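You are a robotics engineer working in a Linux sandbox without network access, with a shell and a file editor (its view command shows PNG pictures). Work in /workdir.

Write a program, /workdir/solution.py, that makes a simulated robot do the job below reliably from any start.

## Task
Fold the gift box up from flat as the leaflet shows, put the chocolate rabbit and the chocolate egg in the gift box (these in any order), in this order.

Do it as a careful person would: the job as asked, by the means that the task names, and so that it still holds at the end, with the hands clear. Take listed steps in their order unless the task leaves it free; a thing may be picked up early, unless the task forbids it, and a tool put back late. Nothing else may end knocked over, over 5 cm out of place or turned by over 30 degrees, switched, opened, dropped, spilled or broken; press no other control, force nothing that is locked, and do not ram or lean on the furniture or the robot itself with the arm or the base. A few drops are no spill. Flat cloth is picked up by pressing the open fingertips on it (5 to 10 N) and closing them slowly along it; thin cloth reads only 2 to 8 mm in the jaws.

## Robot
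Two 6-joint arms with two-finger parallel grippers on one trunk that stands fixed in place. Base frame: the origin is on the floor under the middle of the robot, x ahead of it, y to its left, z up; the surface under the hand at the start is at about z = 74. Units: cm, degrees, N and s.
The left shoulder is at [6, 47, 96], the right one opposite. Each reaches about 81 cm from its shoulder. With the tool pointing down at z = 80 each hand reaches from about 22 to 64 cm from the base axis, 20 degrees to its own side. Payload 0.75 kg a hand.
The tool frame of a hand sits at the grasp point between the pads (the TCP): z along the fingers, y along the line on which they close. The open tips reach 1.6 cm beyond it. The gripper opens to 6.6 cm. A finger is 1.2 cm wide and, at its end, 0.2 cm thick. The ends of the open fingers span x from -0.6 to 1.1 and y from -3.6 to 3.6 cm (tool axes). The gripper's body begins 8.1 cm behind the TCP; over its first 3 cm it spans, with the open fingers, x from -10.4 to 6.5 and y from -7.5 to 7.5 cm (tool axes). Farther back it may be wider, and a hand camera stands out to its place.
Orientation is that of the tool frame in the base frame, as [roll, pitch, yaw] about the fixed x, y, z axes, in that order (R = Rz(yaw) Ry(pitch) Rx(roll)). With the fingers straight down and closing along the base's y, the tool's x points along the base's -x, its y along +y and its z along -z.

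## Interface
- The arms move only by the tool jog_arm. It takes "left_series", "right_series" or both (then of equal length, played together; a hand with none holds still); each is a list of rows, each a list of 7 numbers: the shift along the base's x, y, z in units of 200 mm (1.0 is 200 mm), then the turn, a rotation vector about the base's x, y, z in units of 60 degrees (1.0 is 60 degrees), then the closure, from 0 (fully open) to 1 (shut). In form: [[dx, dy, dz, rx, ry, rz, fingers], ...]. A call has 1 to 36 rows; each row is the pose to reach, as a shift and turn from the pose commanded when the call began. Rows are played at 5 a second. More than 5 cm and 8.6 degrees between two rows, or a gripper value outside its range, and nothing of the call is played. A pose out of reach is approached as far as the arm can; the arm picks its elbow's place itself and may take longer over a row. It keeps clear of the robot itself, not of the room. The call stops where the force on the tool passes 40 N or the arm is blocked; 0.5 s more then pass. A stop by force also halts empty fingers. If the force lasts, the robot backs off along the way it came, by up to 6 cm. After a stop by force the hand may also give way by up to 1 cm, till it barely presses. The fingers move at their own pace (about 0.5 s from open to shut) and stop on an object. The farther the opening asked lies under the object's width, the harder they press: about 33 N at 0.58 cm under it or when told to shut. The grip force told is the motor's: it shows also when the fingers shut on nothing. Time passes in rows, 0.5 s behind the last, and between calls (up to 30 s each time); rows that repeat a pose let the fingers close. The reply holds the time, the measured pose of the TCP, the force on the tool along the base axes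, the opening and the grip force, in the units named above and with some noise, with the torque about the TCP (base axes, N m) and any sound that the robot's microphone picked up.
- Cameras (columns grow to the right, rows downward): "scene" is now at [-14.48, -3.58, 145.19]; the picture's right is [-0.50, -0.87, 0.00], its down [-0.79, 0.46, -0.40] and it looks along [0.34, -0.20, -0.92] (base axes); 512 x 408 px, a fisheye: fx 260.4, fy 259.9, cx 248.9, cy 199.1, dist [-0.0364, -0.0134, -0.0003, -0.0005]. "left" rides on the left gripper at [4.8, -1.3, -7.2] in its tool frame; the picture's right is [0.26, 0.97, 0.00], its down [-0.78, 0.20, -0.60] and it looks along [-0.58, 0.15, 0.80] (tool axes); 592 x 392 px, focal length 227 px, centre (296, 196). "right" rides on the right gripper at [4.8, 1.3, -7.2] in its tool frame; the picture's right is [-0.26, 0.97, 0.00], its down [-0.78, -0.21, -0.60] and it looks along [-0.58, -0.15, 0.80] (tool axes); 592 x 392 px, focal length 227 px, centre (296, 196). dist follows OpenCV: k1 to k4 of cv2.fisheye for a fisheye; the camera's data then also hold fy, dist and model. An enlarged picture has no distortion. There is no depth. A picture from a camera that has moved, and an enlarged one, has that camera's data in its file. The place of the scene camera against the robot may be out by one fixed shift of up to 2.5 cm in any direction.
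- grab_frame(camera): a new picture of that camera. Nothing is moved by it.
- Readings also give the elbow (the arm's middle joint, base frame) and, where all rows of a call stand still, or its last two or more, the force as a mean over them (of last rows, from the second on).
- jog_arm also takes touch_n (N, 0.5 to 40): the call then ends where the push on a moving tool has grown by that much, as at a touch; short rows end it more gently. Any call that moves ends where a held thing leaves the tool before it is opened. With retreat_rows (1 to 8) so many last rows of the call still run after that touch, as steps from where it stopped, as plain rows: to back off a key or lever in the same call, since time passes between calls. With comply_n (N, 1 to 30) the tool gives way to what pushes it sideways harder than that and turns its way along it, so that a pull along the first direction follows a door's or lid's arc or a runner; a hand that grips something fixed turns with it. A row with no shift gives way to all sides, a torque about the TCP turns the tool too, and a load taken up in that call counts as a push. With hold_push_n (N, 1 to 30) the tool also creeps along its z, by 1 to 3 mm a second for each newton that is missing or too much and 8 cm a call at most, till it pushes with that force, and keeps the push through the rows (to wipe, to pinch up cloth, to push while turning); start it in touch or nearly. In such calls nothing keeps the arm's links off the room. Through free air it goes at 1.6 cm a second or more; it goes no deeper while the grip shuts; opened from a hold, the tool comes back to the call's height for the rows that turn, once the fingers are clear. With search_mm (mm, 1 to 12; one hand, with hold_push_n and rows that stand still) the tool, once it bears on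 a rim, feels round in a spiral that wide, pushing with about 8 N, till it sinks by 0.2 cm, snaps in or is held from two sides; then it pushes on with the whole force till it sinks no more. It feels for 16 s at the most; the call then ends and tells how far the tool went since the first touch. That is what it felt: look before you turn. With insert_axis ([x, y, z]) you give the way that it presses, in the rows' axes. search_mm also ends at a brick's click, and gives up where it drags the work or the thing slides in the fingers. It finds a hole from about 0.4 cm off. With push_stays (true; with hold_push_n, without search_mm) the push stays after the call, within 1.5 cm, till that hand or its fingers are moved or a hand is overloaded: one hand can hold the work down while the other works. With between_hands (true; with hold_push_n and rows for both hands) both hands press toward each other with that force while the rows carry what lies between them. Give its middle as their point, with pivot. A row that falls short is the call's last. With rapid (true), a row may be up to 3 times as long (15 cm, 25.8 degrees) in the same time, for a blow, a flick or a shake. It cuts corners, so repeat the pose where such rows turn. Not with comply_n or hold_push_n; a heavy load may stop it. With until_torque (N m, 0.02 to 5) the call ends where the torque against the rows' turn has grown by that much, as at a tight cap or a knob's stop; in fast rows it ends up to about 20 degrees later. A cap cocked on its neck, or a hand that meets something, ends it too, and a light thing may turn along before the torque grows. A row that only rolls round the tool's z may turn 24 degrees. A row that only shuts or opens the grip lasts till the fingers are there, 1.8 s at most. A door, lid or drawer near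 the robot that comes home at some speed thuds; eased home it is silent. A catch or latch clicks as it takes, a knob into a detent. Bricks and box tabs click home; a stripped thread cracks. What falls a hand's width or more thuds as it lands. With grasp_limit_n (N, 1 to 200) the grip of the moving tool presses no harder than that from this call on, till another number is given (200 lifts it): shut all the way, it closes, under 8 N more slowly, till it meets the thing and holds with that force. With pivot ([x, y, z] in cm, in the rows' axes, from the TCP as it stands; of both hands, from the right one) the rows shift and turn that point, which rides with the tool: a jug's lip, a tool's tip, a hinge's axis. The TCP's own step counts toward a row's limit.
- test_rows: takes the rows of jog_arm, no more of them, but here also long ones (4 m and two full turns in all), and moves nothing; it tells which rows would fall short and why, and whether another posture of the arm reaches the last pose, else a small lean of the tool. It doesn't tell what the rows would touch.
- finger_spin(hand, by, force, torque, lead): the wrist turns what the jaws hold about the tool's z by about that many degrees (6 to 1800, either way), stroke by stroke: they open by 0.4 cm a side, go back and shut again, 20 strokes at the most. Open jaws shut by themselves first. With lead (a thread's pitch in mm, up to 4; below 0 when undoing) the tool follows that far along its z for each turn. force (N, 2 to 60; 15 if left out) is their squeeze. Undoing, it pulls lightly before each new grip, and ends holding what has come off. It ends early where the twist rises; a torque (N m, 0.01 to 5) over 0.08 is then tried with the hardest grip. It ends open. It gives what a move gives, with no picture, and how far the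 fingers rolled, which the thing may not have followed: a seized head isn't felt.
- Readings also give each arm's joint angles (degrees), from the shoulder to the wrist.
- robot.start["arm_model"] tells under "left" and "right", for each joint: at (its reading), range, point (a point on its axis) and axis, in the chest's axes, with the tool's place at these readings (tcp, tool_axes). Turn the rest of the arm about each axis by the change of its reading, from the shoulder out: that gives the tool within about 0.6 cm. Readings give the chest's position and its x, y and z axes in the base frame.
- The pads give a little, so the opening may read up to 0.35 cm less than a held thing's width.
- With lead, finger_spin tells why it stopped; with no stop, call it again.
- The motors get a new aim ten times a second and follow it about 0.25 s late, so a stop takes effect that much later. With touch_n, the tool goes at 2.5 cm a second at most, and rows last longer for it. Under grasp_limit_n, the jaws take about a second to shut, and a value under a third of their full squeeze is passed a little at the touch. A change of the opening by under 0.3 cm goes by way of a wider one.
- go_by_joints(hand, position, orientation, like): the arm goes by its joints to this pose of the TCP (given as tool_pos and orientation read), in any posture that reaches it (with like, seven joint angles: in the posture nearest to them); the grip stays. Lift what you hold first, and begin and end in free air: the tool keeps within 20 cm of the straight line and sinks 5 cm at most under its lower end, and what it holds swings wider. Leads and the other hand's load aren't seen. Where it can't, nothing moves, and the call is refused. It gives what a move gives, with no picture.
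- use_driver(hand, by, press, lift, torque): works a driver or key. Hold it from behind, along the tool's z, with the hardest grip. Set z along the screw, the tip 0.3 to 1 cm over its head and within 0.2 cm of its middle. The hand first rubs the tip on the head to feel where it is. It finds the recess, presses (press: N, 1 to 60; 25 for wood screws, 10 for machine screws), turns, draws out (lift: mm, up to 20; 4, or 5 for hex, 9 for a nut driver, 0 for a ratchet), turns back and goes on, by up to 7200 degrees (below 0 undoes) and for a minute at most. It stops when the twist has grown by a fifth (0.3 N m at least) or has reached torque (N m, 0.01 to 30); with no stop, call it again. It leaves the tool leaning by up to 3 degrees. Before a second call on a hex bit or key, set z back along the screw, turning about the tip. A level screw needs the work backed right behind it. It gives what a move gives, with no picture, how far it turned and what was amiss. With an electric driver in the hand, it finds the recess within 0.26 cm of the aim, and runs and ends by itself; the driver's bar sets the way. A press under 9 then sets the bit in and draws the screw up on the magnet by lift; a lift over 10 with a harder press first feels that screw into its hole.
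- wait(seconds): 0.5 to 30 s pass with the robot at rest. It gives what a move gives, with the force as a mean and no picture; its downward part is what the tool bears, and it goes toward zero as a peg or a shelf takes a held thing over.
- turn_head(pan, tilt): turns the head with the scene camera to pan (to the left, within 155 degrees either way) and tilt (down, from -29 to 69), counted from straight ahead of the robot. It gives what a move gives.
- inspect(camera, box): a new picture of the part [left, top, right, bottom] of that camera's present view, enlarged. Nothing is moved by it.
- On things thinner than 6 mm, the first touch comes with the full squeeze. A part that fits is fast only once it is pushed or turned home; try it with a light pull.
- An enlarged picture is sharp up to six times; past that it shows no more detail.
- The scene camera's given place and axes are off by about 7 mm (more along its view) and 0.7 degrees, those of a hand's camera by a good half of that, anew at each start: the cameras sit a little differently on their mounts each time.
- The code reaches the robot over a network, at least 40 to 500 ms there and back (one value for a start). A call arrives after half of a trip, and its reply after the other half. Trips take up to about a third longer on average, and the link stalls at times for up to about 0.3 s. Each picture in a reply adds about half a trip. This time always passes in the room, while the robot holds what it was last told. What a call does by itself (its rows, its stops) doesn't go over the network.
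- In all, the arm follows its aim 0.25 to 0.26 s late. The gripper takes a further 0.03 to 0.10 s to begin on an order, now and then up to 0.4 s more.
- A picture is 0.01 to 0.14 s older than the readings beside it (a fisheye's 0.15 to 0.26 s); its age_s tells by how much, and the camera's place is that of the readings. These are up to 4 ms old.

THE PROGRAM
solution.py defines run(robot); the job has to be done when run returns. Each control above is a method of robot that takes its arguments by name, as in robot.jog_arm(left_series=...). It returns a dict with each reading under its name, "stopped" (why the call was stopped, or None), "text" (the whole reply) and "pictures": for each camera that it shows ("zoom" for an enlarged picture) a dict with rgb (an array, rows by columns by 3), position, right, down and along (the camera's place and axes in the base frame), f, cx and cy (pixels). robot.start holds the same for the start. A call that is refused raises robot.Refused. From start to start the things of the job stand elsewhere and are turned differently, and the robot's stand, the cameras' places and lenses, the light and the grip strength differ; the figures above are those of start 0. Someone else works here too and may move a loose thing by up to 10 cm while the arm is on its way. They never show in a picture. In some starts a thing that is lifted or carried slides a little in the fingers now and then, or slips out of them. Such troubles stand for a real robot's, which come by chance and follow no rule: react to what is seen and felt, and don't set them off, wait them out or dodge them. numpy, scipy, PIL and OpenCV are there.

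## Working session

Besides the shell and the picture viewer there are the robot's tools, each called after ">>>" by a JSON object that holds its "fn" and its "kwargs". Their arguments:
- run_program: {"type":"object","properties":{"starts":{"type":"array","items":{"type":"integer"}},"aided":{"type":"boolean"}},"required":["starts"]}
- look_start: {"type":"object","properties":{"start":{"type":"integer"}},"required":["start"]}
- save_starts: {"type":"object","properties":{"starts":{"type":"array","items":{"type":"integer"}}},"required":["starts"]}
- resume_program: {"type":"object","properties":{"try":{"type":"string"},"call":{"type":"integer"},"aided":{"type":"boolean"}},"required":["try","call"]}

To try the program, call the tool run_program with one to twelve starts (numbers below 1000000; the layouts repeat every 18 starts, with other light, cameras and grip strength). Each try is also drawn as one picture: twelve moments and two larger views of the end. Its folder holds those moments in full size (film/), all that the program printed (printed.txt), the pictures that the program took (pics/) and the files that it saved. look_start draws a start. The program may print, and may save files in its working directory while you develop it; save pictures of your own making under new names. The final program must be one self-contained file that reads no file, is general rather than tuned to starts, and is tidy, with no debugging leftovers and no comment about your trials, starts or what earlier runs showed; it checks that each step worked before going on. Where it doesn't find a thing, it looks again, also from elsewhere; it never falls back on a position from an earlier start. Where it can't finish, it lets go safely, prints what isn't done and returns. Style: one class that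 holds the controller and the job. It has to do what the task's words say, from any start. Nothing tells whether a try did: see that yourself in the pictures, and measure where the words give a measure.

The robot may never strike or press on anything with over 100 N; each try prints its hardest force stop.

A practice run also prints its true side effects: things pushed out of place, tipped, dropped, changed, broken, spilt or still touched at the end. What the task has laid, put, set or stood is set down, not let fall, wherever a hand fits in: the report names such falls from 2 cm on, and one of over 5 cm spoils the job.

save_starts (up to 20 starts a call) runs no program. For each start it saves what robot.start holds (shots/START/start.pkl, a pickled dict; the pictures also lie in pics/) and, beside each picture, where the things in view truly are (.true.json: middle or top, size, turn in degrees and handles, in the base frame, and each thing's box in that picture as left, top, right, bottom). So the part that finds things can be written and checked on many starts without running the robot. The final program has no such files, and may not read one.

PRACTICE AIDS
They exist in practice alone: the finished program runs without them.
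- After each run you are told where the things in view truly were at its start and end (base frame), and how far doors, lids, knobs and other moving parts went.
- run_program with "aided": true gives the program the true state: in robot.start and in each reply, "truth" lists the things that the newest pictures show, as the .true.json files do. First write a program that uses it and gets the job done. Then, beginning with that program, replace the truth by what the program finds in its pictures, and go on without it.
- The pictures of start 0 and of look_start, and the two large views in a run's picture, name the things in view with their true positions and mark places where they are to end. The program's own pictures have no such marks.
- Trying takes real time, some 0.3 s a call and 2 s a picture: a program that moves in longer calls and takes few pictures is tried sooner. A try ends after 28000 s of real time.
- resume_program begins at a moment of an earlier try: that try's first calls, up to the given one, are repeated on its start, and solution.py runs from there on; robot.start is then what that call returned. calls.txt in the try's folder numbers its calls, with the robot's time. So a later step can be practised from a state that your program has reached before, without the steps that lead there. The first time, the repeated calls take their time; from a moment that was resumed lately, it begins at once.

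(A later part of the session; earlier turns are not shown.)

```bash
cd /workdir; ls; wc -l dev/p*.py; cat dev/mk.sh; cat dev/p1_head.py
```

```text
bak
dev
m.png
m0.png
m1.png
pics
runs
shots
solution.py
start0
  297 dev/p1_head.py
  152 dev/p2_see.py
  448 dev/p3_motion.py
  247 dev/p4_fold.py
  287 dev/p5_job.py
 1431 total
#!/bin/bash
cd /workdir/dev; cat p[1-9]_*.py wrap.py $1.py > ../solution.py; python3 -c "import ast;ast.parse(open('/workdir/solution.py').read())"
"""Folds a roll-end gift box from its flat blank and puts a chocolate egg and rabbit into it.

Lengths are in cm, angles in degrees, forces in N. A hand is named by its side k: +1 left, -1 right.
The box frame lies in the middle of the box's floor, z counted from the table. Each hand sees it
in its own coordinates: y points to the end that this hand folds and x to the long wall that it
folds (the left hand takes the back wall), so one description of a move serves both hands.
A hand's attitude is (lean toward x, lean toward y, spin); at spin 0 the jaws close along y.
"""
import re
from itertools import product
from types import SimpleNamespace

import cv2
import numpy as np
from scipy import ndimage
from scipy.optimize import least_squares, minimize
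from scipy.spatial.transform import Rotation

LEFT, RIGHT = 1, -1
SIDES = (LEFT, RIGHT)
NAMES = {LEFT: "left", RIGHT: "right"}
X, Y, Z = np.eye(3)
DOWN = np.diag([-1.0, 1.0, -1.0])
TABLE = 74.0
DECK = 17.3  # the hands must stay ahead of the robot's own deck
OPEN = 6.6

# The arms: driven joints, their friction band (deg), stiffness (N m / deg) and give under gravity.
JOINTS = [0, 1, 3, 4, 5, 6]
BAND = np.array([0.2, 1.2, 0.46, 0.15, 0.15, 0.15])
STIFFNESS = np.array([3.0, 3.5, 5.2, 1.0, 1.3, 0.7])
SAG = np.array([0.0, 3.24, 0.72, 8.0, 3.7, 0.0])
AT_REST = np.array([0.0, 0.35, 0.0, 0.0, 0.0, 0.0])
TIP = (0.25, 0.0, 1.6)  # the point between the fingertips, in tool axes
PADS = (0.25, 0.0, 0.75)
CORNERS = np.array([[0.85, -3.33, 1.6], [0.85, 3.33, 1.6]])  # of the open fingertips, nearest to the camera

# The blank.
CARD = 0.3
HALF_WIDTH, HALF_LENGTH, WALL = 6.15, 9.3, 4.85
TOP_HINGE, FLAP_EDGE = 14.15, 19.35
EAR = [(0.4, 0), (4.65, 0), (4.65, 3.3), (3.2, 5.3), (0.4, 5.3)]
DOTS = np.array([[(1.5 - j) * 2.715 + 0.33 * (-1) ** i, (2.5 - i) * 2.67, CARD]
                 for i in range(6) for j in range(4)])
PINK_DOTS = np.array([(i + j) % 3 == 1 for i in range(6) for j in range(4)])

# The chocolates, as balls (x, y, z, radius), and the ways they can rest (roll, point to grip them by).
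CHOCOLATES = {
    "egg": (np.array([[0, -1.9, 1.5, 1.5], [0, 1.9, 1.5, 1.5], [0.65, -1.3, 1.5, 1.5], [-0.65, -1.3, 1.5, 1.5],
                      [0.9, -0.3, 1.5, 1.5], [-0.9, -0.3, 1.5, 1.5], [0.6, 0.9, 1.5, 1.5], [-0.6, 0.9, 1.5, 1.5]]),
            [(0, (0, -0.2, 1.3))]),
    "rabbit": (np.array([[0, -0.6, 2.2, 2.1], [0.85, -0.4, 1.6, 1.65], [-0.85, -0.4, 1.6, 1.65], [0, 0.8, 3.3, 1.9],
                         [0, 0.6, 2.1, 1.5], [-0.1, 1.2, 6.4, 1.4], [-0.4, 2.2, 6.3, 0.8], [1, -0.2, 6.9, 0.8],
                         [0, -0.9, 6.6, 0.7], [1.6, -1.2, 6.6, 0.6], [0.1, -1.8, 6.5, 0.5], [0, -2.6, 1.2, 0.6],
                         [1.45, 1.5, 0.6, 0.65], [-1.45, 1.5, 0.6, 0.65]]),
               [(0, (0, -0.3, 1.8)), (93, (0, 0, 2.7)), (-102, (0, 0, 2.7))])}
GENTLE = 9  # the squeeze that hollow chocolate is held with

WORK_X, WORK_Y = 36.5, 4.0  # the box is folded about here, where both hands reach all of it
UPRIGHT, RESTING, HOLDING = (0, 0, 0), (0, 22, 0), (0, 22, 90)


def sin(angle):
    return np.sin(np.radians(angle))


def cos(angle):
    return np.cos(np.radians(angle))


def turn(vector):
    """The rotation matrix of a rotation vector in degrees."""
    return Rotation.from_rotvec(np.radians(vector)).as_matrix()


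def turn_of(matrix):
    return np.degrees(Rotation.from_matrix(matrix).as_rotvec())


def oriented(tilt, spin):
    """A tool that points down, spun about the vertical and then tilted."""
    return turn(tilt) @ turn(Z * spin) @ DOWN


def tilt_and_spin(axes):
    hinge = np.cross(-Z, axes[:, 2])
    size = np.linalg.norm(hinge)
    tilt = hinge / max(size, 1e-9) * np.degrees(np.arctan2(size, -axes[2, 2]))
    return tilt, turn_of(turn(-tilt) @ axes @ DOWN)[2]


# ---------------------------------------------------------------- the arms

def forward(arm, q):
    """The TCP, the tool's axes and the Jacobian (per degree) at the joint angles q."""
    axes, shift, hinges, points = np.eye(3), np.zeros(3), [], []
    for axis, point, angle in zip(arm.axis, arm.point, q - arm.at):
        hinges.append(axes @ axis)
        points.append(axes @ point + shift)
        step = turn(axis * angle)
        shift = axes @ (point - step @ point) + shift
        axes = axes @ step
    tcp = axes @ arm.tcp + shift
    hinges = np.array(hinges)
    sweep = np.radians(np.cross(hinges, tcp - np.array(points)))
    return tcp, axes @ arm.axes, np.vstack([sweep.T, hinges.T])


def inverse(arm, tcp, axes, q):
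    """The joint angles near q for a pose, and whether the arm can take it."""
    q = np.array(q, float)
    for _ in range(40):
        now, now_axes, jacobian = forward(arm, q)
        miss = np.r_[tcp - now, turn_of(axes @ now_axes.T)]
        if np.abs(miss).max() < 1e-3:
            return q, bool(np.all((q > arm.range[:, 0] + 1) & (q < arm.range[:, 1] - 1)))
        step = np.linalg.solve(jacobian.T @ jacobian + 1e-5 * np.eye(6), jacobian.T @ miss)
        q += step * min(1, 20 / np.abs(step).max())
    return q, False


def sag(arm, q):
    """How far each joint gives under the arm's weight."""
    _, axes, jacobian = forward(arm, q)
    lever = np.cross(jacobian[3:].T, 0.014 * axes[:, 0] - 0.155 * axes[:, 2])[:, 2]
    return (0.573 * jacobian[2] + lever) * SAG


def hand_parts(opening):
    """The rail, motor, camera, wrist and fingers of a hand as blocks (from, to) along the tool's axes."""
    parts = [(-2.6, 2.6, -7.6, 7.6, -11.5, -7.0), (-10.6, -2.6, -2.3, 2.3, -13.0, -8.0),
             (2.6, 6.5, -2.6, 2.6, -8.8, -5.8), (-2.8, 2.8, -3.0, 3.0, -22.0, -11.0)]
    half = opening / 2
    for back, front, wide, thick in ((-7.0, -3.0, 1.7, 2.8), (-3.0, -0.7, 1.3, 1.9), (-0.7, 1.6, 0.9, 0.8)):
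        parts += [(-wide, wide, half, half + thick, back, front), (-wide, wide, -half - thick, -half, back, front)]
    return np.reshape(parts, (-1, 3, 2))


def hand_shape(opening):
    """Points all over a hand, in tool axes."""
    grids = [np.meshgrid(*[np.linspace(low, high, int((high - low) / 2.5) + 2) for low, high in part])
             for part in hand_parts(opening)]
    return np.vstack([np.stack(grid, -1).reshape(-1, 3) for grid in grids])


def hand_gap(tcp, axes, opening, balls):
    """The room between a hand and balls (x, y, z, radius)."""
    parts, middles = hand_parts(opening), ((balls[:, :3] - tcp) @ axes)[:, None]
    outside = np.maximum(parts[..., 0] - middles, middles - parts[..., 1])
    gaps = np.linalg.norm(outside.clip(0), axis=2) + outside.max(2).clip(max=0) - balls[:, 3:]
    return gaps.min(initial=np.inf)


# ---------------------------------------------------------------- the cameras

def camera_axes(picture):
    return np.array([picture["right"], picture["down"], picture["along"]])


def project(picture, points):
    """The pixels at which a picture shows points of the base frame."""
    x, y, z = np.moveaxis((np.asarray(points, float) - picture["position"]) @ camera_axes(picture).T, -1, 0)
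    if picture.get("model") == "fisheye":
        radius = np.hypot(x, y) + 1e-9
        angle = np.arctan2(radius, z)
        scale = angle * np.polyval([*picture["dist"][::-1], 1], angle ** 2) / radius
    else:
        scale = 1 / np.maximum(z, 0.1)
    return np.stack([picture["cx"] + picture["f"] * scale * x,
                     picture["cy"] + picture.get("fy", picture["f"]) * scale * y], -1) - 0.5


def on_level(picture, pixels, height):
    """Where the rays through pixels of an undistorted picture meet a level above the table."""
    flat = (np.asarray(pixels, float) + 0.5 - [picture["cx"], picture["cy"]]) / picture["f"]
    rays = np.concatenate([flat, np.ones_like(flat[..., :1])], -1) @ camera_axes(picture)
    length = (TABLE + height - picture["position"][2]) / np.minimum(rays[..., 2], -1e-3)
    return picture["position"] + rays * length[..., None]


def sample(picture, layer, points):
    """The values of a layer of a picture at points of the base frame; NaN outside of it."""
    u, v = np.moveaxis(project(picture, points), -1, 0)
    return ndimage.map_coordinates(layer.astype(np.float32), [v, u], order=1, cval=np.nan)


def colours(picture, blur=0.8):
    return cv2.GaussianBlur(picture["rgb"].astype(np.float32), (0, 0), blur).transpose(2, 0, 1) + 1


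def card_mask(picture):
    red, green, blue = colours(picture)
    return (blue < 0.66 * green) & (red > 0.9 * green) & (red < 1.75 * green) & (green > 22)


def dot_blobs(picture):
    """The pixels of the round holes in the card's colour, and which of them are pink."""
    labels, _ = ndimage.label(~card_mask(picture))
    rim = np.r_[labels[0], labels[-1], labels[:, 0], labels[:, -1]]
    pixels, pink = [], []
    for label, (rows, columns) in ndimage.value_indices(labels, ignore_value=0).items():
        if not 12 < len(rows) < 3000 or label in rim:
            continue
        blob = np.c_[columns, rows]
        small, large = np.sqrt(np.linalg.eigvalsh(np.cov(on_level(picture, blob, CARD)[:, :2].T)).clip(0))
        if small > 0.16 and large < min(0.46, 1.8 * small):
            red, green, _ = np.median(picture["rgb"][rows, columns], 0)
            pixels.append(blob.mean(0))
            pink.append(red > 1.38 * green)
    return np.reshape(pixels, (-1, 2)), np.array(pink, bool)


def find_dots(picture, expected):
    """The pixels of the dots on the box's floor and their places in the box frame, or None.

    The pattern repeats itself, so where only a part of it shows, the fit at the expected place wins.
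    """
    pixels, pink = dot_blobs(picture)
    if len(pixels) < 7:
        return None
    seen = on_level(picture, pixels, CARD) @ [1, 1j, 0]
    best, placed = 0, None
    for yaw in np.radians(np.arange(-90, 90, 3)):
        pattern = DOTS @ [1, 1j, 0] * np.exp(1j * yaw)
        middles = (seen[:, None] - pattern)[pink[:, None] == PINK_DOTS]
        apart = np.abs(middles[:, None] - middles)
        votes = np.clip(1 - (apart / 0.8) ** 2, 0, 1).sum(1) - 1.5 * (np.abs(middles - expected @ [1, 1j, 0]) > 2.5)
        if votes.max() > best:
            best, placed = votes.max(), pattern + middles[apart[votes.argmax()] < 0.55].mean()
    misses = np.abs(seen[:, None] - placed)
    good = misses.min(1) < 0.8
    if best < 5 or good.sum() < max(7, 0.6 * len(seen)):
        return None
    return pixels[good], DOTS[misses.argmin(1)[good]]


def floor_pose(picture, pixels, dots):
    """The middle and yaw of the box's floor, and how much too large the picture shows it."""
    seen, pattern = on_level(picture, pixels, CARD) @ [1, 1j, 0], dots @ [1, 1j, 0]
    weights = np.ones(len(seen))
    for _ in range(4):
        factor, middle = np.linalg.lstsq(np.c_[pattern, np.ones(len(seen))] * weights[:, None],
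                                         seen * weights, rcond=None)[0]
        weights = 1 / np.maximum(np.abs(factor * pattern + middle - seen), 0.05)
    return np.array([middle.real, middle.imag, TABLE]), np.degrees(np.angle(factor)), abs(factor)


def moved_camera(picture, shift, rotation=(0, 0, 0)):
    right, down, along = camera_axes(picture) @ turn(rotation).T
    return dict(picture, position=picture["position"] + shift, right=right, down=down, along=along)


def mount_error(pictures, tcp, axes):
    """How far a hand's camera is from its given place, in tool axes, by where it shows the open fingertips."""
    picture, light = pictures[0], np.max([colours(each, 0.6).max(0) for each in pictures], 0)
    pixels = []
    for corner in CORNERS:
        near, beyond = project(picture, tcp + [corner, corner + [0.5, -0.12 * corner[1], 0.8]] @ axes.T)
        u, v = near.astype(int) - 35
        window = cv2.resize(light[v:v + 70, u:u + 70], None, fx=4, fy=4).clip(0, 255).astype(np.uint8)
        labels, _ = ndimage.label(cv2.threshold(window, 0, 1, cv2.THRESH_BINARY_INV + cv2.THRESH_OTSU)[1])
        finger = np.argwhere(labels == np.bincount(labels[labels > 0]).argmax())[:, ::-1]
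        pixels.append((finger[(finger @ (beyond - near)).argmax()] + 0.5) / 4 - 0.5 + [u, v])
    fit = least_squares(lambda x: (project(moved_camera(picture, axes @ x), tcp + CORNERS @ axes.T) - pixels).ravel(),
                        np.zeros(3))
    return fit.x if np.abs(fit.fun).max() < 2.5 and np.linalg.norm(fit.x) < 2 else None


def find_leaflet(picture):
    """The middle and yaw of the leaflet's foot: a long straight step from blue mat to white board."""
    red, green, blue = colours(picture)
    blueness, card = np.log(blue / red), card_mask(picture)
    depth, width = np.arange(36, 76, 0.25), np.arange(-50, 50, 0.5)
    best, found = 0, None
    for yaw in np.arange(-30, 31, 1.0):
        grid = np.stack(np.broadcast_arrays(depth[:, None], width, TABLE), -1) @ turn(Z * yaw).T
        tone, light, yellow = (sample(picture, layer, grid) for layer in (blueness, green, card))
        near, far = slice(0, -5), slice(5, None)
        step = np.clip(np.nan_to_num(tone[near] - tone[far]) - 0.1, 0, 0.2) / 0.2
        step *= (light[far] > 0.8 * light[near]) & (yellow[near] < 0.5) & (yellow[far] < 0.5)
        score = ndimage.uniform_filter(step, (4, 84), mode="constant")
        if score.max() > best:
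            row, column = np.unravel_index(score.argmax(), score.shape)
            best, found = score.max(), (grid[row + 2, column], yaw)
    return found if best > 0.35 else None


def find_table_edge(picture):
    """How far ahead the table begins, by the farthest sharp step in colour across the view; 0 if the deck hides it."""
    depth, width, steps = np.arange(18, 38, 0.25), np.arange(-42, 43), 0
    for yaw in range(-6, 7):
        grid = np.stack(np.broadcast_arrays(depth[:, None], width, TABLE), -1) @ turn(Z * yaw).T
        tones = np.log([sample(picture, layer, grid) for layer in colours(picture)])
        step = np.nan_to_num(np.abs(tones[:, 4:] - tones[:, :-4]).max(0))
        steps = np.maximum(steps, np.percentile(step, 35, axis=1))
    edges = depth[2:-2][(steps > 0.3) & (steps == ndimage.maximum_filter(steps, 17))]
    return edges[edges > 25.3].max(initial=0)
```

```bash
cd /workdir; cat dev/p2_see.py
```

```text
# ---------------------------------------------------------------- the folds

def panels(folds):
    """The corners of the blank's panels in the box frame, each with the number of its shade, from back to front.

    The folds are named ("wall", k), ("ear", k, side), ("end", k) and ("flap", k) in the hands' own coordinates.
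    """
    def sheet(shade, k, origin, across, along, outline):
        return shade, (origin + np.array(outline) @ [across, along] + Z * CARD / 2) * [k, k, 1]

    def rectangle(shade, k, origin, across, along, length, half):
        return sheet(shade, k, origin, across, along, [(0, -half), (length, -half), (length, half), (0, half)])

    low, high = [rectangle(1, 1, -HALF_WIDTH * X, X, Y, 2 * HALF_WIDTH, HALF_LENGTH)], []
    for k in SIDES:
        end, flap = folds["end", k], folds["end", k] + folds["flap", k]
        up = Y * cos(end) + Z * sin(end)
        low.append(rectangle(1 if end < 25 else 6 + k, k, HALF_LENGTH * Y, up, X, WALL, 6.35))
        (low if flap < 25 else high).append(rectangle(
            7 + k, k, HALF_LENGTH * Y + WALL * up, Y * cos(flap) + Z * sin(flap), X, 5.3, HALF_WIDTH))
    walls = {}
    for k in SIDES:
        angle, shade = folds["wall", k], 3 + k
        up, inward = X * cos(angle) + Z * sin(angle), Z * cos(angle) - X * sin(angle)
        walls[k] = [rectangle(shade, k, HALF_WIDTH * X, up, Y, 4.7, 9)]
        for end in SIDES:
            ear = folds["ear", end, end * k]
            walls[k].append(sheet(shade, k, HALF_WIDTH * X + 9 * end * k * Y, up,
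                                  Y * end * k * cos(ear) + inward * sin(ear), EAR))
    return low + walls[LEFT] + high + walls[RIGHT]


def measure_folds(picture, middle, yaw, folds):
    """The fold angles at which the panels explain a scene picture best.

    A low panel and a steep one can show alike, so a fold that is expected to be low is only searched there.
    """
    card, light = card_mask(picture), np.log(colours(picture)[1])
    card = cv2.morphologyEx(card.astype(np.uint8), cv2.MORPH_CLOSE, np.ones((3, 3))).ravel() > 0
    light, axes = light.ravel()[card], turn(Z * yaw)

    def misfit(trial):
        shades = np.zeros(picture["rgb"].shape[:2], np.uint8)
        for shade, corners in panels(trial):
            pixels = (16 * project(picture, middle + corners @ axes.T)).astype(np.int32)
            cv2.fillConvexPoly(shades, pixels, shade, shift=4)
        shades = shades.ravel()
        inside = shades[card]
        counts, sums, squares = (np.bincount(inside, weights, 9)[1:] for weights in (None, light, light ** 2))
        spread = squares - sums ** 2 / np.maximum(counts, 1)
        return np.count_nonzero((shades > 0) != card) + 3 * spread.sum()

    for _ in range(2):
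        for name in [name for name in folds if name[0] != "flap"]:
            if name[0] == "end":
                ends, most = ((20, 40, 55, 75, 90), 180) if folds[name] else ((0,), 110)
                trials = [{name: a, ("flap", name[1]): b} for a in ends for b in range(0, most + 1, 5)]
            elif name[0] == "wall":
                trials = [{name: a} for a in (range(0, 36) if folds[name] < 36 else range(36, 95, 2))]
            else:
                trials = [{name: a} for a in range(-45, 31 if folds[name] < 45 else 121, 15)]
            folds = min(({**folds, **trial} for trial in trials), key=misfit)
    return folds


# ---------------------------------------------------------------- the chocolates

def chocolate_blobs(picture):
    """The pixels of each patch that is redder than the mat, the chocolates it may be, and if mat lies around it."""
    red, green, blue = np.log(colours(picture, 0.6))
    bluest = blue - red > np.percentile(blue - red, 70)
    redder, bluer, lighter = (layer - np.median(layer[bluest]) for layer in (red - green, blue - green, green))
    mat = (np.abs(redder) < 0.15) & (np.abs(bluer) < 0.15) & (lighter > -1.1)
    # The first test tells chocolate from wood, the second from the card whose colour it takes on in the box.
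    for mask in (redder + 0.5 * bluer > 0.14, redder + 0.25 * bluer > 0.27):
        labels, _ = ndimage.label(ndimage.binary_opening(mask, iterations=2))
        for label in np.flatnonzero(np.bincount(labels.ravel())[1:] > 150) + 1:
            blob = ndimage.binary_fill_holes(labels == label)
            ray = on_level(picture, np.argwhere(blob).mean(0)[::-1], 2) - picture["position"]
            depth = ndimage.distance_transform_edt(blob) - ndimage.distance_transform_edt(~blob)
            depth *= np.linalg.norm(ray) / picture["f"]
            if depth.max() < 0.9 or np.linalg.norm(ray[:2]) > -1.5 * ray[2]:
                continue
            cores, count = ndimage.label(depth > 1.4)
            parts, on_mat = [blob], mat[(depth < 0) & (depth > -1.5)].mean() > 0.35
            if count == 2:  # perhaps both chocolates, side by side
                nearest = cores[tuple(ndimage.distance_transform_edt(cores == 0, return_indices=True)[1])]
                parts += [blob & (nearest == core) for core in (1, 2)]
            for part in parts:
                brown = np.median(bluer[part]) < -0.24 * np.median(redder[part])
                names = ("rabbit", "egg") if brown else ("egg", "rabbit")
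                yield np.argwhere(part)[:, ::-1], names if part is blob else names[:1], on_mat


def placed_balls(thing):
    """The balls that make up a chocolate where it rests, and the point to grip it by."""
    balls, rests = CHOCOLATES[thing.name]
    roll, grip = rests[thing.rest]
    points = np.vstack([balls[:, :3], grip]) @ turn(Y * roll).T @ turn(Z * (thing.yaw + 90 * bool(roll))).T
    points += np.r_[thing.place - points[-1, :2], TABLE - (points[:-1, 2] - balls[:, 3]).min()]
    return np.c_[points[:-1], balls[:, 3]], points[-1]


def fit_chocolate(picture, pixels, name):
    """The rest, place and yaw (of the line to grip along) in which a chocolate covers the given pixels best."""
    span, seen = np.ptp(pixels, axis=0).max(), on_level(picture, pixels, 2)[:, :2].mean(0)
    corner, window = pixels.min(0) - span // 2, np.zeros((2 * span + 2, 2 * span + 2), np.uint8)
    window[tuple((pixels - corner).T[::-1])] = 1

    def drawn(rest, x):
        balls, _ = placed_balls(SimpleNamespace(name=name, rest=rest, place=x[:2], yaw=20 * x[2]))
        sizes = balls[:, 3] * picture["f"] / ((balls[:, :3] - picture["position"]) @ picture["along"]).clip(1)
        image = np.zeros_like(window)
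        for centre, size in zip(16 * (project(picture, balls[:, :3]) - corner), 16 * sizes):
            cv2.circle(image, centre.astype(int).tolist(), int(size), 1, -1, shift=4)
        return image

    def misfit(x, rest):
        image = drawn(rest, x)
        return np.count_nonzero(image ^ window) / np.count_nonzero(image | window)

    starts = []
    for rest, yaw in product(range(len(CHOCOLATES[name][1])), range(0, 360, 20)):
        x = np.r_[seen, yaw / 20]
        shown = np.argwhere(drawn(rest, x))[:, ::-1] + corner
        x[:2] += seen - on_level(picture, shown, 2)[:, :2].mean(0) if len(shown) else 0
        starts.append((misfit(x, rest), rest, x))
    things = []
    for _, rest, x in sorted(starts, key=lambda start: start[0])[:4]:
        fit = minimize(misfit, x, (rest,), "Nelder-Mead",
                       options=dict(initial_simplex=x + 0.4 * np.eye(4, 3, -1), xatol=0.02, fatol=0.002))
        things.append(SimpleNamespace(name=name, rest=rest, place=fit.x[:2], yaw=20 * fit.x[2], misfit=fit.fun))
    return min(things, key=lambda thing: thing.misfit)


def find_chocolates(picture, box):
    """The chocolates that a picture seems to show on the mat or the box, the best fit first."""
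    fits, found = [], []
    for pixels, names, on_mat in chocolate_blobs(picture):
        seen = on_level(picture, pixels, 2)[:, :2]
        small, large = np.sqrt(np.linalg.eigvalsh(np.cov(seen.T)).clip(0))
        if (0.8 < small < 2.6 and large < 6.5 and np.all(np.abs(seen.mean(0) - (45, 0)) < (30, 57))
                and (on_mat or np.linalg.norm(seen.mean(0) - box[:2]) < 22)):
            for name in names:
                fits.append(fit_chocolate(picture, pixels, name))
                fits[-1].misfit += 0.06 * (name != names[0])
    for thing in sorted(fits, key=lambda thing: thing.misfit):
        if thing.misfit < 0.35 and all(np.linalg.norm(thing.place - other.place) > 3.5 for other in found):
            found.append(thing)
    return found
```

```bash
cd /workdir; cat dev/p3_motion.py
```

```text
class GiftBoxRobot:
    """The controller of the two arms and the job."""

    def __init__(self, robot):
        self.robot = robot
        self.reading = robot.start
        self.hands = {k: self.new_hand(NAMES[k]) for k in SIDES}
        self.scene = None  # the scene camera's data with the head turned to the work
        self.scene_shift = np.zeros(3)
        self.picture = None  # the newest close picture of the box
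        self.middle, self.yaw = np.array([WORK_X, 0.0, TABLE]), 0.0
        self.leaflet, self.table_edge = None, 0
        self.folds = {**{(name, k): 0 for name in ("wall", "end", "flap") for k in SIDES},
                      **{("ear", k, side): 0 for k in SIDES for side in SIDES}}
        self.things = {}  # the chocolates as they were last seen
        self.worker = LEFT  # the hand that works while the other one holds the box
        self.carrying = False
        self.clicks = {k: 0 for k in SIDES}  # of the tabs at each end
        self.resync()

    # ------------------------------------------------------------ moving the arms

    def new_hand(self, name):
        model, chest = self.reading["arm_model"][name], np.array(self.reading["chest position"])
        axis = np.array(model["axis"])[JOINTS]
        u, _, v = np.linalg.svd(np.array(model["tool_axes"]).T)
        arm = SimpleNamespace(at=np.array(model["at"])[JOINTS], range=np.array(model["range"])[JOINTS],
                              point=np.array(model["point"])[JOINTS] + chest, tcp=model["tcp"] + chest,
                              axis=axis / np.linalg.norm(axis, axis=1, keepdims=True), axes=u @ v)
        return SimpleNamespace(name=name, arm=arm, point=TIP, opening=OPEN,
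                               error=np.zeros(3), twist=np.eye(3), mount=np.zeros(3), mount_turn=np.zeros(3))

    def call(self, control, **arguments):
        try:
            reply = getattr(self.robot, control)(**arguments)
        except self.robot.Refused as refusal:
            self.resync(False)
            raise RuntimeError(f"{control} was refused: {refusal}") from refusal
        self.reading = {**self.reading, **reply}
        heard = [line for line in reply["text"].splitlines() if line.startswith("heard")]
        self.clicks[self.worker] += "".join(heard).count("click")
        return reply

    def read_pose(self, k):
        name = NAMES[k]
        axes = Rotation.from_euler("xyz", self.reading[name + "_orientation"], degrees=True).as_matrix()
        return np.array(self.reading[name + "_tool_pos"]), axes

    def read_joints(self, k):
        guess = np.array(self.reading[NAMES[k] + "_joint angles"])[JOINTS]
        return inverse(self.hands[k].arm, *self.read_pose(k), guess)[0]

    def width(self, k):
        return self.reading[NAMES[k] + "_grip_width"]

    def tip(self, k):
        """Where the hand's working point has got to."""
        hand, (tcp, axes) = self.hands[k], self.read_pose(k)
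        return tcp + hand.error + axes @ hand.twist @ hand.point

    def aim(self, k):
        """Where the hand's working point is meant to be."""
        hand = self.hands[k]
        return hand.tcp + hand.axes @ hand.point

    def rest_command(self, k):
        """The command that the robot holds after it has stopped a call."""
        arm, q = self.hands[k].arm, self.read_joints(k)
        return forward(arm, q + sag(arm, q) + BAND * AT_REST)[:2]

    def resync(self, stopped=True):
        """Go on from where the hands are; only a stop changes the pose that the robot holds them at."""
        for k, hand in self.hands.items():
            tcp, axes = self.read_pose(k)
            hand.tcp, hand.axes, hand.q = tcp + hand.error, axes @ hand.twist, self.read_joints(k)
            hand.drag, hand.push = AT_REST.copy(), np.zeros(3)
            if stopped:
                hand.sent, hand.trim, hand.gain = self.rest_command(k), np.zeros(3), 1

    def joints_for(self, k, tcp, axes):
        hand = self.hands[k]
        return inverse(hand.arm, tcp - hand.error, axes @ hand.twist.T, hand.q)

    def plan(self, k, way, step, degrees):
        """Fine steps (TCP, axes, opening) through waypoints (point, axes, opening); None keeps a value."""
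        hand = self.hands[k]
        point, (tilt, spin), opening = self.aim(k), tilt_and_spin(hand.axes), hand.opening
        steps = []
        for waypoint in way:
            target, axes, width = (*waypoint, None, None)[:3]
            target = point if target is None else np.asarray(target, float)
            new_tilt, new_spin = (tilt, spin) if axes is None else tilt_and_spin(axes)
            opening = opening if width is None else width
            angle = np.hypot(np.linalg.norm(new_tilt - tilt), new_spin - spin)
            count = max(1, int(np.ceil(max(np.linalg.norm(target - point) / step, angle / degrees) - 1e-6)))
            for part in np.arange(1, count + 1) / count:
                axes = oriented(tilt + (new_tilt - tilt) * part, spin + (new_spin - spin) * part)
                steps.append((point + (target - point) * part - axes @ hand.point, axes, opening))
            point, tilt, spin = target, new_tilt, new_spin
        return steps

    def commands(self, k, steps, pushes, loading):
        """What to ask of the soft joints so that the hand follows the steps and exerts the pushes.

        Each joint is led by its sag, by its friction band in the way it moves (or, when loading,
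        in the way it pushes) and by the torque that the push needs.
        """
        hand, rows = self.hands[k], []
        for (tcp, axes, opening), push in zip(steps, pushes):
            q, reached = self.joints_for(k, tcp, axes)
            if not reached:
                self.resync(False)
                raise RuntimeError(f"the {hand.name} hand does not reach that far")
            jacobian = forward(hand.arm, q)[2]
            lever = 0.573 * jacobian[:3] + np.cross(jacobian[3:].T, axes @ hand.point / 100).T
            strain = lever.T @ push / STIFFNESS
            hand.drag = np.clip(strain / 0.2 if loading else hand.drag + (q - hand.q) / 0.08, -1, 1)
            hand.q, hand.tcp, hand.axes, hand.push = q, tcp, axes, push
            tcp, axes, _ = forward(hand.arm, q + sag(hand.arm, q) + BAND * hand.drag + strain)
            rows.append((tcp + hand.trim, axes, opening))
        return rows

    def within_limits(self, series):
        """The same series with rows put in wherever a step is longer than the robot takes."""
        last = {k: self.hands[k].sent for k in series}
        result = {k: [] for k in series}
        for rows in zip(*series.values()):
            moves = {k: (row[0] - last[k][0], turn_of(row[1] @ last[k][1].T)) for k, row in zip(series, rows)}
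            count = max(int(max(np.linalg.norm(shift) / 4.8, np.linalg.norm(angle) / 8.3)) + 1
                        for shift, angle in moves.values())
            for (k, (shift, angle)), row in zip(moves.items(), rows):
                result[k] += [(last[k][0] + shift * part, turn(angle * part) @ last[k][1], row[2])
                              for part in np.arange(1, count + 1) / count]
                last[k] = row
        return result

    def play(self, series, **options):
        """Send series of commands to the robot; raises RuntimeError if it stops short of their end."""
        slips = 0
        while any(series.values()):
            series = self.within_limits(series)
            rows = {NAMES[k] + "_series": [
                [*map(float, (tcp - self.hands[k].sent[0]) / 20),
                 *map(float, turn_of(axes @ self.hands[k].sent[1].T) / 60), float(1 - opening / OPEN)]
                for tcp, axes, opening in series[k][:36]] for k in series}
            reply = self.call("jog_arm", **rows, **options)
            stop, played = reply["stopped"], 36
            if stop and "held thing" in stop and slips < 4 and not self.carrying:
                # Card that shifts in the jaws ends the call like this: take the rows up again.
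                slips, row = slips + 1, re.search(r"row (\d+)", stop)
                played, count = max(0, int(row.group(1)) - 2) if row else 0, len(next(iter(series.values())))
                for k, hand in self.hands.items():
                    series.setdefault(k, [(*hand.sent, hand.opening)] * count)
                    hand.sent, hand.gain = (self.rest_command(k)[0] + hand.trim, self.rest_command(k)[1]), 1
            else:
                for k in series:
                    *self.hands[k].sent, self.hands[k].opening = series[k][:played][-1]
                if stop or "short" in reply["text"]:
                    self.resync("commanded pose is now" in reply["text"])
                    raise RuntimeError(stop or "a hand fell short of its pose")
            series = {k: commands[played:] for k, commands in series.items()}

    def drive(self, ways, pushes=None, step=2.5, degrees=5.5, dwell=0, loading=False, free=False, **options):
        """Move hands along ways in the base frame while their pushes change to the given ones.

        A push is one force, reached at the end, or a force for each step.
        A move through free air also trims away what the hand still misses by.
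        """
        series = {}
        for k, way in ways.items():
            steps = self.plan(k, way, step, degrees)
            steps += steps[-1:] * (2 if free else dwell)
            old = self.hands[k].push
            new = np.asarray((pushes or {}).get(k, old), float)
            if new.ndim == 1:
                new = np.linspace(old, new, len(steps) + 1)[1:]
            series[k] = self.commands(k, steps, [*new, *[new[-1]] * len(steps)], loading)
        count = max(map(len, series.values()))
        self.play({k: rows + rows[-1:] * (count - len(rows)) for k, rows in series.items()}, **options)
        for k in ways if free else ():
            hand = self.hands[k]
            miss = self.aim(k) - self.tip(k)
            hand.trim = hand.trim + (1 if np.linalg.norm(miss) > 0.9 else hand.gain) * np.clip(miss, -1.5, 1.5)
            hand.gain = 0.5

    def touch(self, sides, surface=None):
        """Let the fingertips bear lightly on what is under them; a known surface corrects the hands' heights."""
        self.drive({k: [(None,)] * 3 for k in sides}, {k: -5 * Z for k in sides}, loading=True)
        for k in sides:
            hand, (tcp, axes) = self.hands[k], self.read_pose(k)
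            if surface is not None:
                ends = [[TIP[0] + x, y * (hand.opening / 2 + 0.2), TIP[2]] for x in (-0.6, 0.6) for y in (-1, 1)]
                lowest = (tcp + hand.error + ends @ (axes @ hand.twist).T)[:, 2].min()
                hand.error = hand.error + Z * np.clip(TABLE + surface - lowest, -0.6, 0.6)
            hand.tcp = np.r_[hand.tcp[:2], tcp[2] + hand.error[2]]
            hand.q = self.joints_for(k, hand.tcp, hand.axes)[0]

    def bear_down(self, k, force):
        """Press with a force, and leave the joints in the middle of their friction so that they keep it."""
        self.drive({k: [(None,)] * 4}, {k: -force * Z}, loading=True)
        self.hands[k].drag = np.zeros(6)
        self.drive({k: [(None,)]})

    def set_jaws(self, k, opening, rows=3, **options):
        self.drive({k: [(None, None, opening)] * rows}, **options)

    # ------------------------------------------------------------ moving about the box

    def own_axes(self, k):
        return turn(Z * self.yaw) * [k, k, 1]

    def spot(self, k, *place):
        return self.middle + self.own_axes(k) @ place

    def own(self, k, point):
        return (point - self.middle) @ self.own_axes(k)

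    def facing(self, k, lean_x, lean_y, spin):
        return turn(Z * self.yaw) @ turn(Y * k * lean_x) @ turn(-X * k * lean_y) @ turn(Z * k * spin) @ DOWN

    def way(self, k, *points):
        """Waypoints from points (x, y, z[, attitude[, opening]]) in the hand's own coordinates."""
        points = [(*point, None, None) for point in points]
        return [(self.spot(k, *p[:3]), p[3] and self.facing(k, *p[3]), p[4]) for p in points]

    def work(self, k, *points, push=None, brace=None, **options):
        """Move one hand in its own coordinates; brace is a new push for the other hand, in that one's."""
        ways, pushes = {k: self.way(k, *points)}, {}
        if push is not None:
            pushes[k] = np.array(push) @ self.own_axes(k).T
        if brace is not None:
            ways[-k], pushes[-k] = [(None,)] * min(3, len(points)), self.own_axes(-k) @ brace
        self.drive(ways, pushes, **options)

    def line_up(self, k, attitude, opening=OPEN):
        """Turn the working hand to an attitude and the other one to hold the box, both well above it."""
        self.worker = k
        for hand in self.hands.values():
            hand.point = TIP
        self.drive({k: self.way(k, (0, 15, 11, attitude, opening)), -k: self.way(-k, (0, 11, 11, HOLDING, 0))},
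                   degrees=7)
        self.confirm_box()

    def best_attitude(self, k, place, attitudes, opening):
        """The first of some attitudes in which the hand has room at a place, or else the one with the most."""
        return max(attitudes, key=lambda attitude: min(0.7, self.clearance(
            k, self.spot(k, *place), self.facing(k, *attitude), opening)))

    def hold(self, k, x, y, attitude=HOLDING):
        """Pin the card to the table with the shut fingers."""
        self.work(k, (x, y, 8, attitude, 0), (x, y, 1.5), free=True)
        self.work(k, (x, y, CARD + 0.15), step=0.5)
        self.touch([k], CARD)
        self.bear_down(k, 17)
        self.confirm_box()

    def feel_table(self, k, x, y):
        """Set the working fingertip on the table; gives the height at which it just clears it."""
        for height in (0.45, 0.05):
            self.work(k, (x, y, height), step=0.5, dwell=1)
            if self.tip(k)[2] > self.aim(k)[2] + 0.35:
                break
        self.touch([k], 0)
        return self.aim(k)[2] - TABLE + 0.05

    def rise(self, height):
        """Take the pushes off and lift the hands straight up."""
        ways = {k: [(None,)] * 2 for k in SIDES}
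        if any(hand.push.any() for hand in self.hands.values()):
            self.drive(ways, {k: np.zeros(3) for k in SIDES})
        ways = {k: [(self.aim(k) + Z * (TABLE + height - self.aim(k)[2]),)] for k in SIDES
                if self.aim(k)[2] < TABLE + height - 0.5}
        if ways:
            self.drive(ways)

    def back_off(self):
        """Get clear of the work after a move was cut short: the working hand first, then the one that holds."""
        self.carrying = False
        for k in (self.worker, -self.worker) * 2:
            try:
                self.set_jaws(k, min(OPEN, self.width(k) + 1.5), grasp_limit_n=200)
                above = np.r_[self.aim(k)[:2], max(self.aim(k)[2], TABLE + 10)]
                self.drive({k: [(above,)]}, {k: [np.zeros(3)]}, step=1.5, free=True)
            except RuntimeError as trouble:
                print(f"backing off: {trouble}")

    def stand_by(self):
        """Let go of the box and rest the hands beside it, where they hide nothing of it."""
        self.rise(9)
        ways = {}
        for k, hand in self.hands.items():
            hand.point = TIP
            x, y, z = self.own(k, self.aim(k))
            ways[k] = self.way(k, (x / 2, max(y, 13), max(z, 12))) + [
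                (np.array([WORK_X, WORK_Y + 21 * k, TABLE + 14]), oriented(-X * k * RESTING[1], 0))]
        self.drive(ways, step=3.5, degrees=7)

    def stand_aside(self):
        """Hold the hands high and wide apart, so that the scene camera sees the whole mat."""
        for hand in self.hands.values():
            hand.point = TIP
        self.rise(14)
        self.drive({k: [(np.array([33, 39 * k, TABLE + 27]), DOWN)] for k in SIDES}, step=3.5, degrees=7)

    def leaflet_gap(self, points):
        """How far points stay from the leaflet: a board 42 cm wide that leans back from its foot."""
        if self.leaflet is None:
            return np.inf
        foot, yaw = self.leaflet
        x, y, z = ((np.asarray(points) - foot) @ turn(Z * yaw)).T
        return np.max([z * sin(19) - x * cos(19), np.abs(y) - 21.5, z - 27, x - 20], 0).min()

    def clearance(self, k, point, axes, opening, balls=np.zeros((0, 4)), elbow=22):
        """The room that a hand with its tips at a point has from deck, leaflet and balls; -inf out of its reach."""
        hand, tcp = self.hands[k], point - axes @ TIP
        toward = tcp - hand.arm.point[0]
        heading = -k * np.degrees(np.arctan2(toward[1], toward[0]))
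        q, reached = inverse(hand.arm, tcp, axes, [heading, 25, 70, 0, 70, heading + k * tilt_and_spin(axes)[1]])
        if not reached or q[2] < elbow or np.abs(q[3:]).max() > 165:
            return -np.inf
        points = tcp + hand_shape(opening) @ axes.T
        return min(points[:, 0].min() - hand.error[0] - DECK, self.leaflet_gap(points), hand_gap(tcp, axes, opening, balls))

    # ------------------------------------------------------------ looking

    def zoom(self, middle, reach):
        """An enlarged scene picture of the table within a reach (along x, along y) of a point."""
        corners = [[middle[0] + a * reach[0], middle[1] + b * reach[1], TABLE + z]
                   for a in (-1, 0, 1) for b in (-1, 0, 1) for z in (0, 6)]
        pixels = project(moved_camera(self.scene, self.scene_shift), corners).clip(0, self.scene["rgb"].shape[1::-1])
        box = [int(value) for value in (*pixels.min(0), *pixels.max(0))]
        return moved_camera(self.call("inspect", camera="scene", box=box)["pictures"]["zoom"], self.scene_shift)

    def hand_picture(self, k):
        """A picture of the hand's camera, with the camera's place set right."""
        hand = self.hands[k]
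        picture = self.call("grab_frame", camera=hand.name)["pictures"][hand.name]
        tcp, axes = self.read_pose(k)
        rotation, tip = axes @ hand.mount_turn, tcp + axes @ TIP
        arm = picture["position"] - tip
        return moved_camera(picture, turn(rotation) @ arm - arm + axes @ hand.mount + hand.error, rotation)

    def spot_box(self, near):
        """Look for the box's floor near a place; gives the scale at which it shows, or None."""
        for _ in range(2):
            picture = self.zoom(near, (13, 22))
            dots = find_dots(picture, self.middle)
            if dots is None:
                return None
            self.middle, self.yaw, scale = floor_pose(picture, *dots)
            self.picture = picture
            if np.linalg.norm(self.middle[:2] - near[:2]) < 3:
                break
            near = self.middle
        return scale

    def glance(self):
        """Follow the box between the hands, if enough of its floor shows; tells whether it has moved far."""
        picture = self.zoom(self.middle, (11, 15))
        dots = find_dots(picture, self.middle)
        if dots is None:
            return False
        middle, yaw, _ = floor_pose(picture, *dots)
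        far = np.linalg.norm(middle - self.middle) > 1.5 or abs(yaw - self.yaw) > 8
        if far and len(dots[0]) < 11:
            return False
        self.middle, self.yaw = middle, yaw
        return far

    def confirm_box(self):
        if self.glance():
            raise RuntimeError("the box has moved")

    def locate_box(self):
        """Measure where the box lies; if it is not where it was, search the mat with the hands aside."""
        scale = self.spot_box(self.middle)
        if scale is None:
            self.stand_aside()
            for near in (self.middle, *[np.array([x, y]) for x in (34, 50) for y in (0, -22, 22)]):
                scale = scale or self.spot_box(near)
        if scale is None:
            raise RuntimeError("the box is nowhere to be seen")
        return scale

    def survey(self):
        """Find the box and the leaflet."""
        self.rise(29)
        self.stand_aside()
        self.call("turn_head", pan=0, tilt=55)
        self.scene = self.call("grab_frame", camera="scene")["pictures"]["scene"]
        scale = self.locate_box()
        self.scene_shift[2] += (self.scene["position"][2] - TABLE) * (1 / scale - 1)
        self.locate_box()
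        for reach in ((17, 40), (22, 48)):
            self.leaflet = self.leaflet or find_leaflet(self.zoom((56, 0), reach))

    def view_errors(self, k):
        """Look at the dots at three spins; gives the camera's mount error and how the hand is shifted and turned."""
        pictures, poses, shifts, turns = [], [], [], []
        for spin in (90, 0, -90):
            views = [(self.middle + [x, k * y, 10], oriented(-X * k * lean, k * spin))
                     for y, lean in ((2, 22), (6, 22), (9, 30), (13, 32), (17, 32)) for x in (0, -3, 3, -7, 7)]
            view = next((view for view in views if self.clearance(k, *view, OPEN, elbow=50) > 1), None)
            if view is None:
                continue
            self.drive({k: [(view[0] + 3 * Z, view[1], OPEN), view]}, step=3.5, degrees=7, free=True)
            picture = self.hand_picture(k)
            found = find_dots(picture, self.middle)
            if found is None:
                continue
            pixels, dots = found[0], self.middle + found[1] @ turn(Z * self.yaw).T
            fit = least_squares(lambda x: (project(moved_camera(picture, x[:3], x[3:]), dots) - pixels).ravel(),
                                np.zeros(6), loss="soft_l1", f_scale=0.5)
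            arm = self.tip(k) - picture["position"]
            shift = fit.x[:3] + turn(fit.x[3:]) @ arm - arm
            if np.std(fit.fun) < 1.5 and np.linalg.norm(shift) < 5:
                pictures.append(picture)
                poses.append(self.read_pose(k))
                shifts.append(shift)
                turns.append(fit.x[3:] @ poses[-1][1])
        mount = mount_error(pictures, *poses[0]) if len(pictures) >= 2 else None
        if mount is None:
            return None
        return mount, np.mean([shift - axes @ mount for shift, (_, axes) in zip(shifts, poses)], 0), np.mean(turns, 0)

    def calibrate(self):
        """Tie the hands and their cameras to the scene camera by the dots that all of them see."""
        found = {}
        for k in SIDES:
            self.worker = k
            for _ in range(3):
                found[k], seen = self.view_errors(k), self.middle
                self.stand_aside()
                self.locate_box()
                if found[k] is not None and np.linalg.norm(self.middle - seen) < 0.3:
                    break
            else:
                raise RuntimeError(f"the {NAMES[k]} hand's camera does not see the box")
        offset = (found[LEFT][1] + found[RIGHT][1]) * [0.5, 0.5, 0]
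        for k, hand in self.hands.items():
            hand.mount, hand.error, hand.mount_turn = found[k][0], found[k][1] - offset, found[k][2]
            hand.twist = turn(Z * hand.mount_turn[2])
            hand.tcp, hand.axes = hand.tcp + hand.error, hand.axes @ hand.twist
        self.scene_shift, self.middle = self.scene_shift - offset, self.middle - offset
        if self.leaflet:
            self.leaflet = self.leaflet[0] - offset, self.leaflet[1]
```

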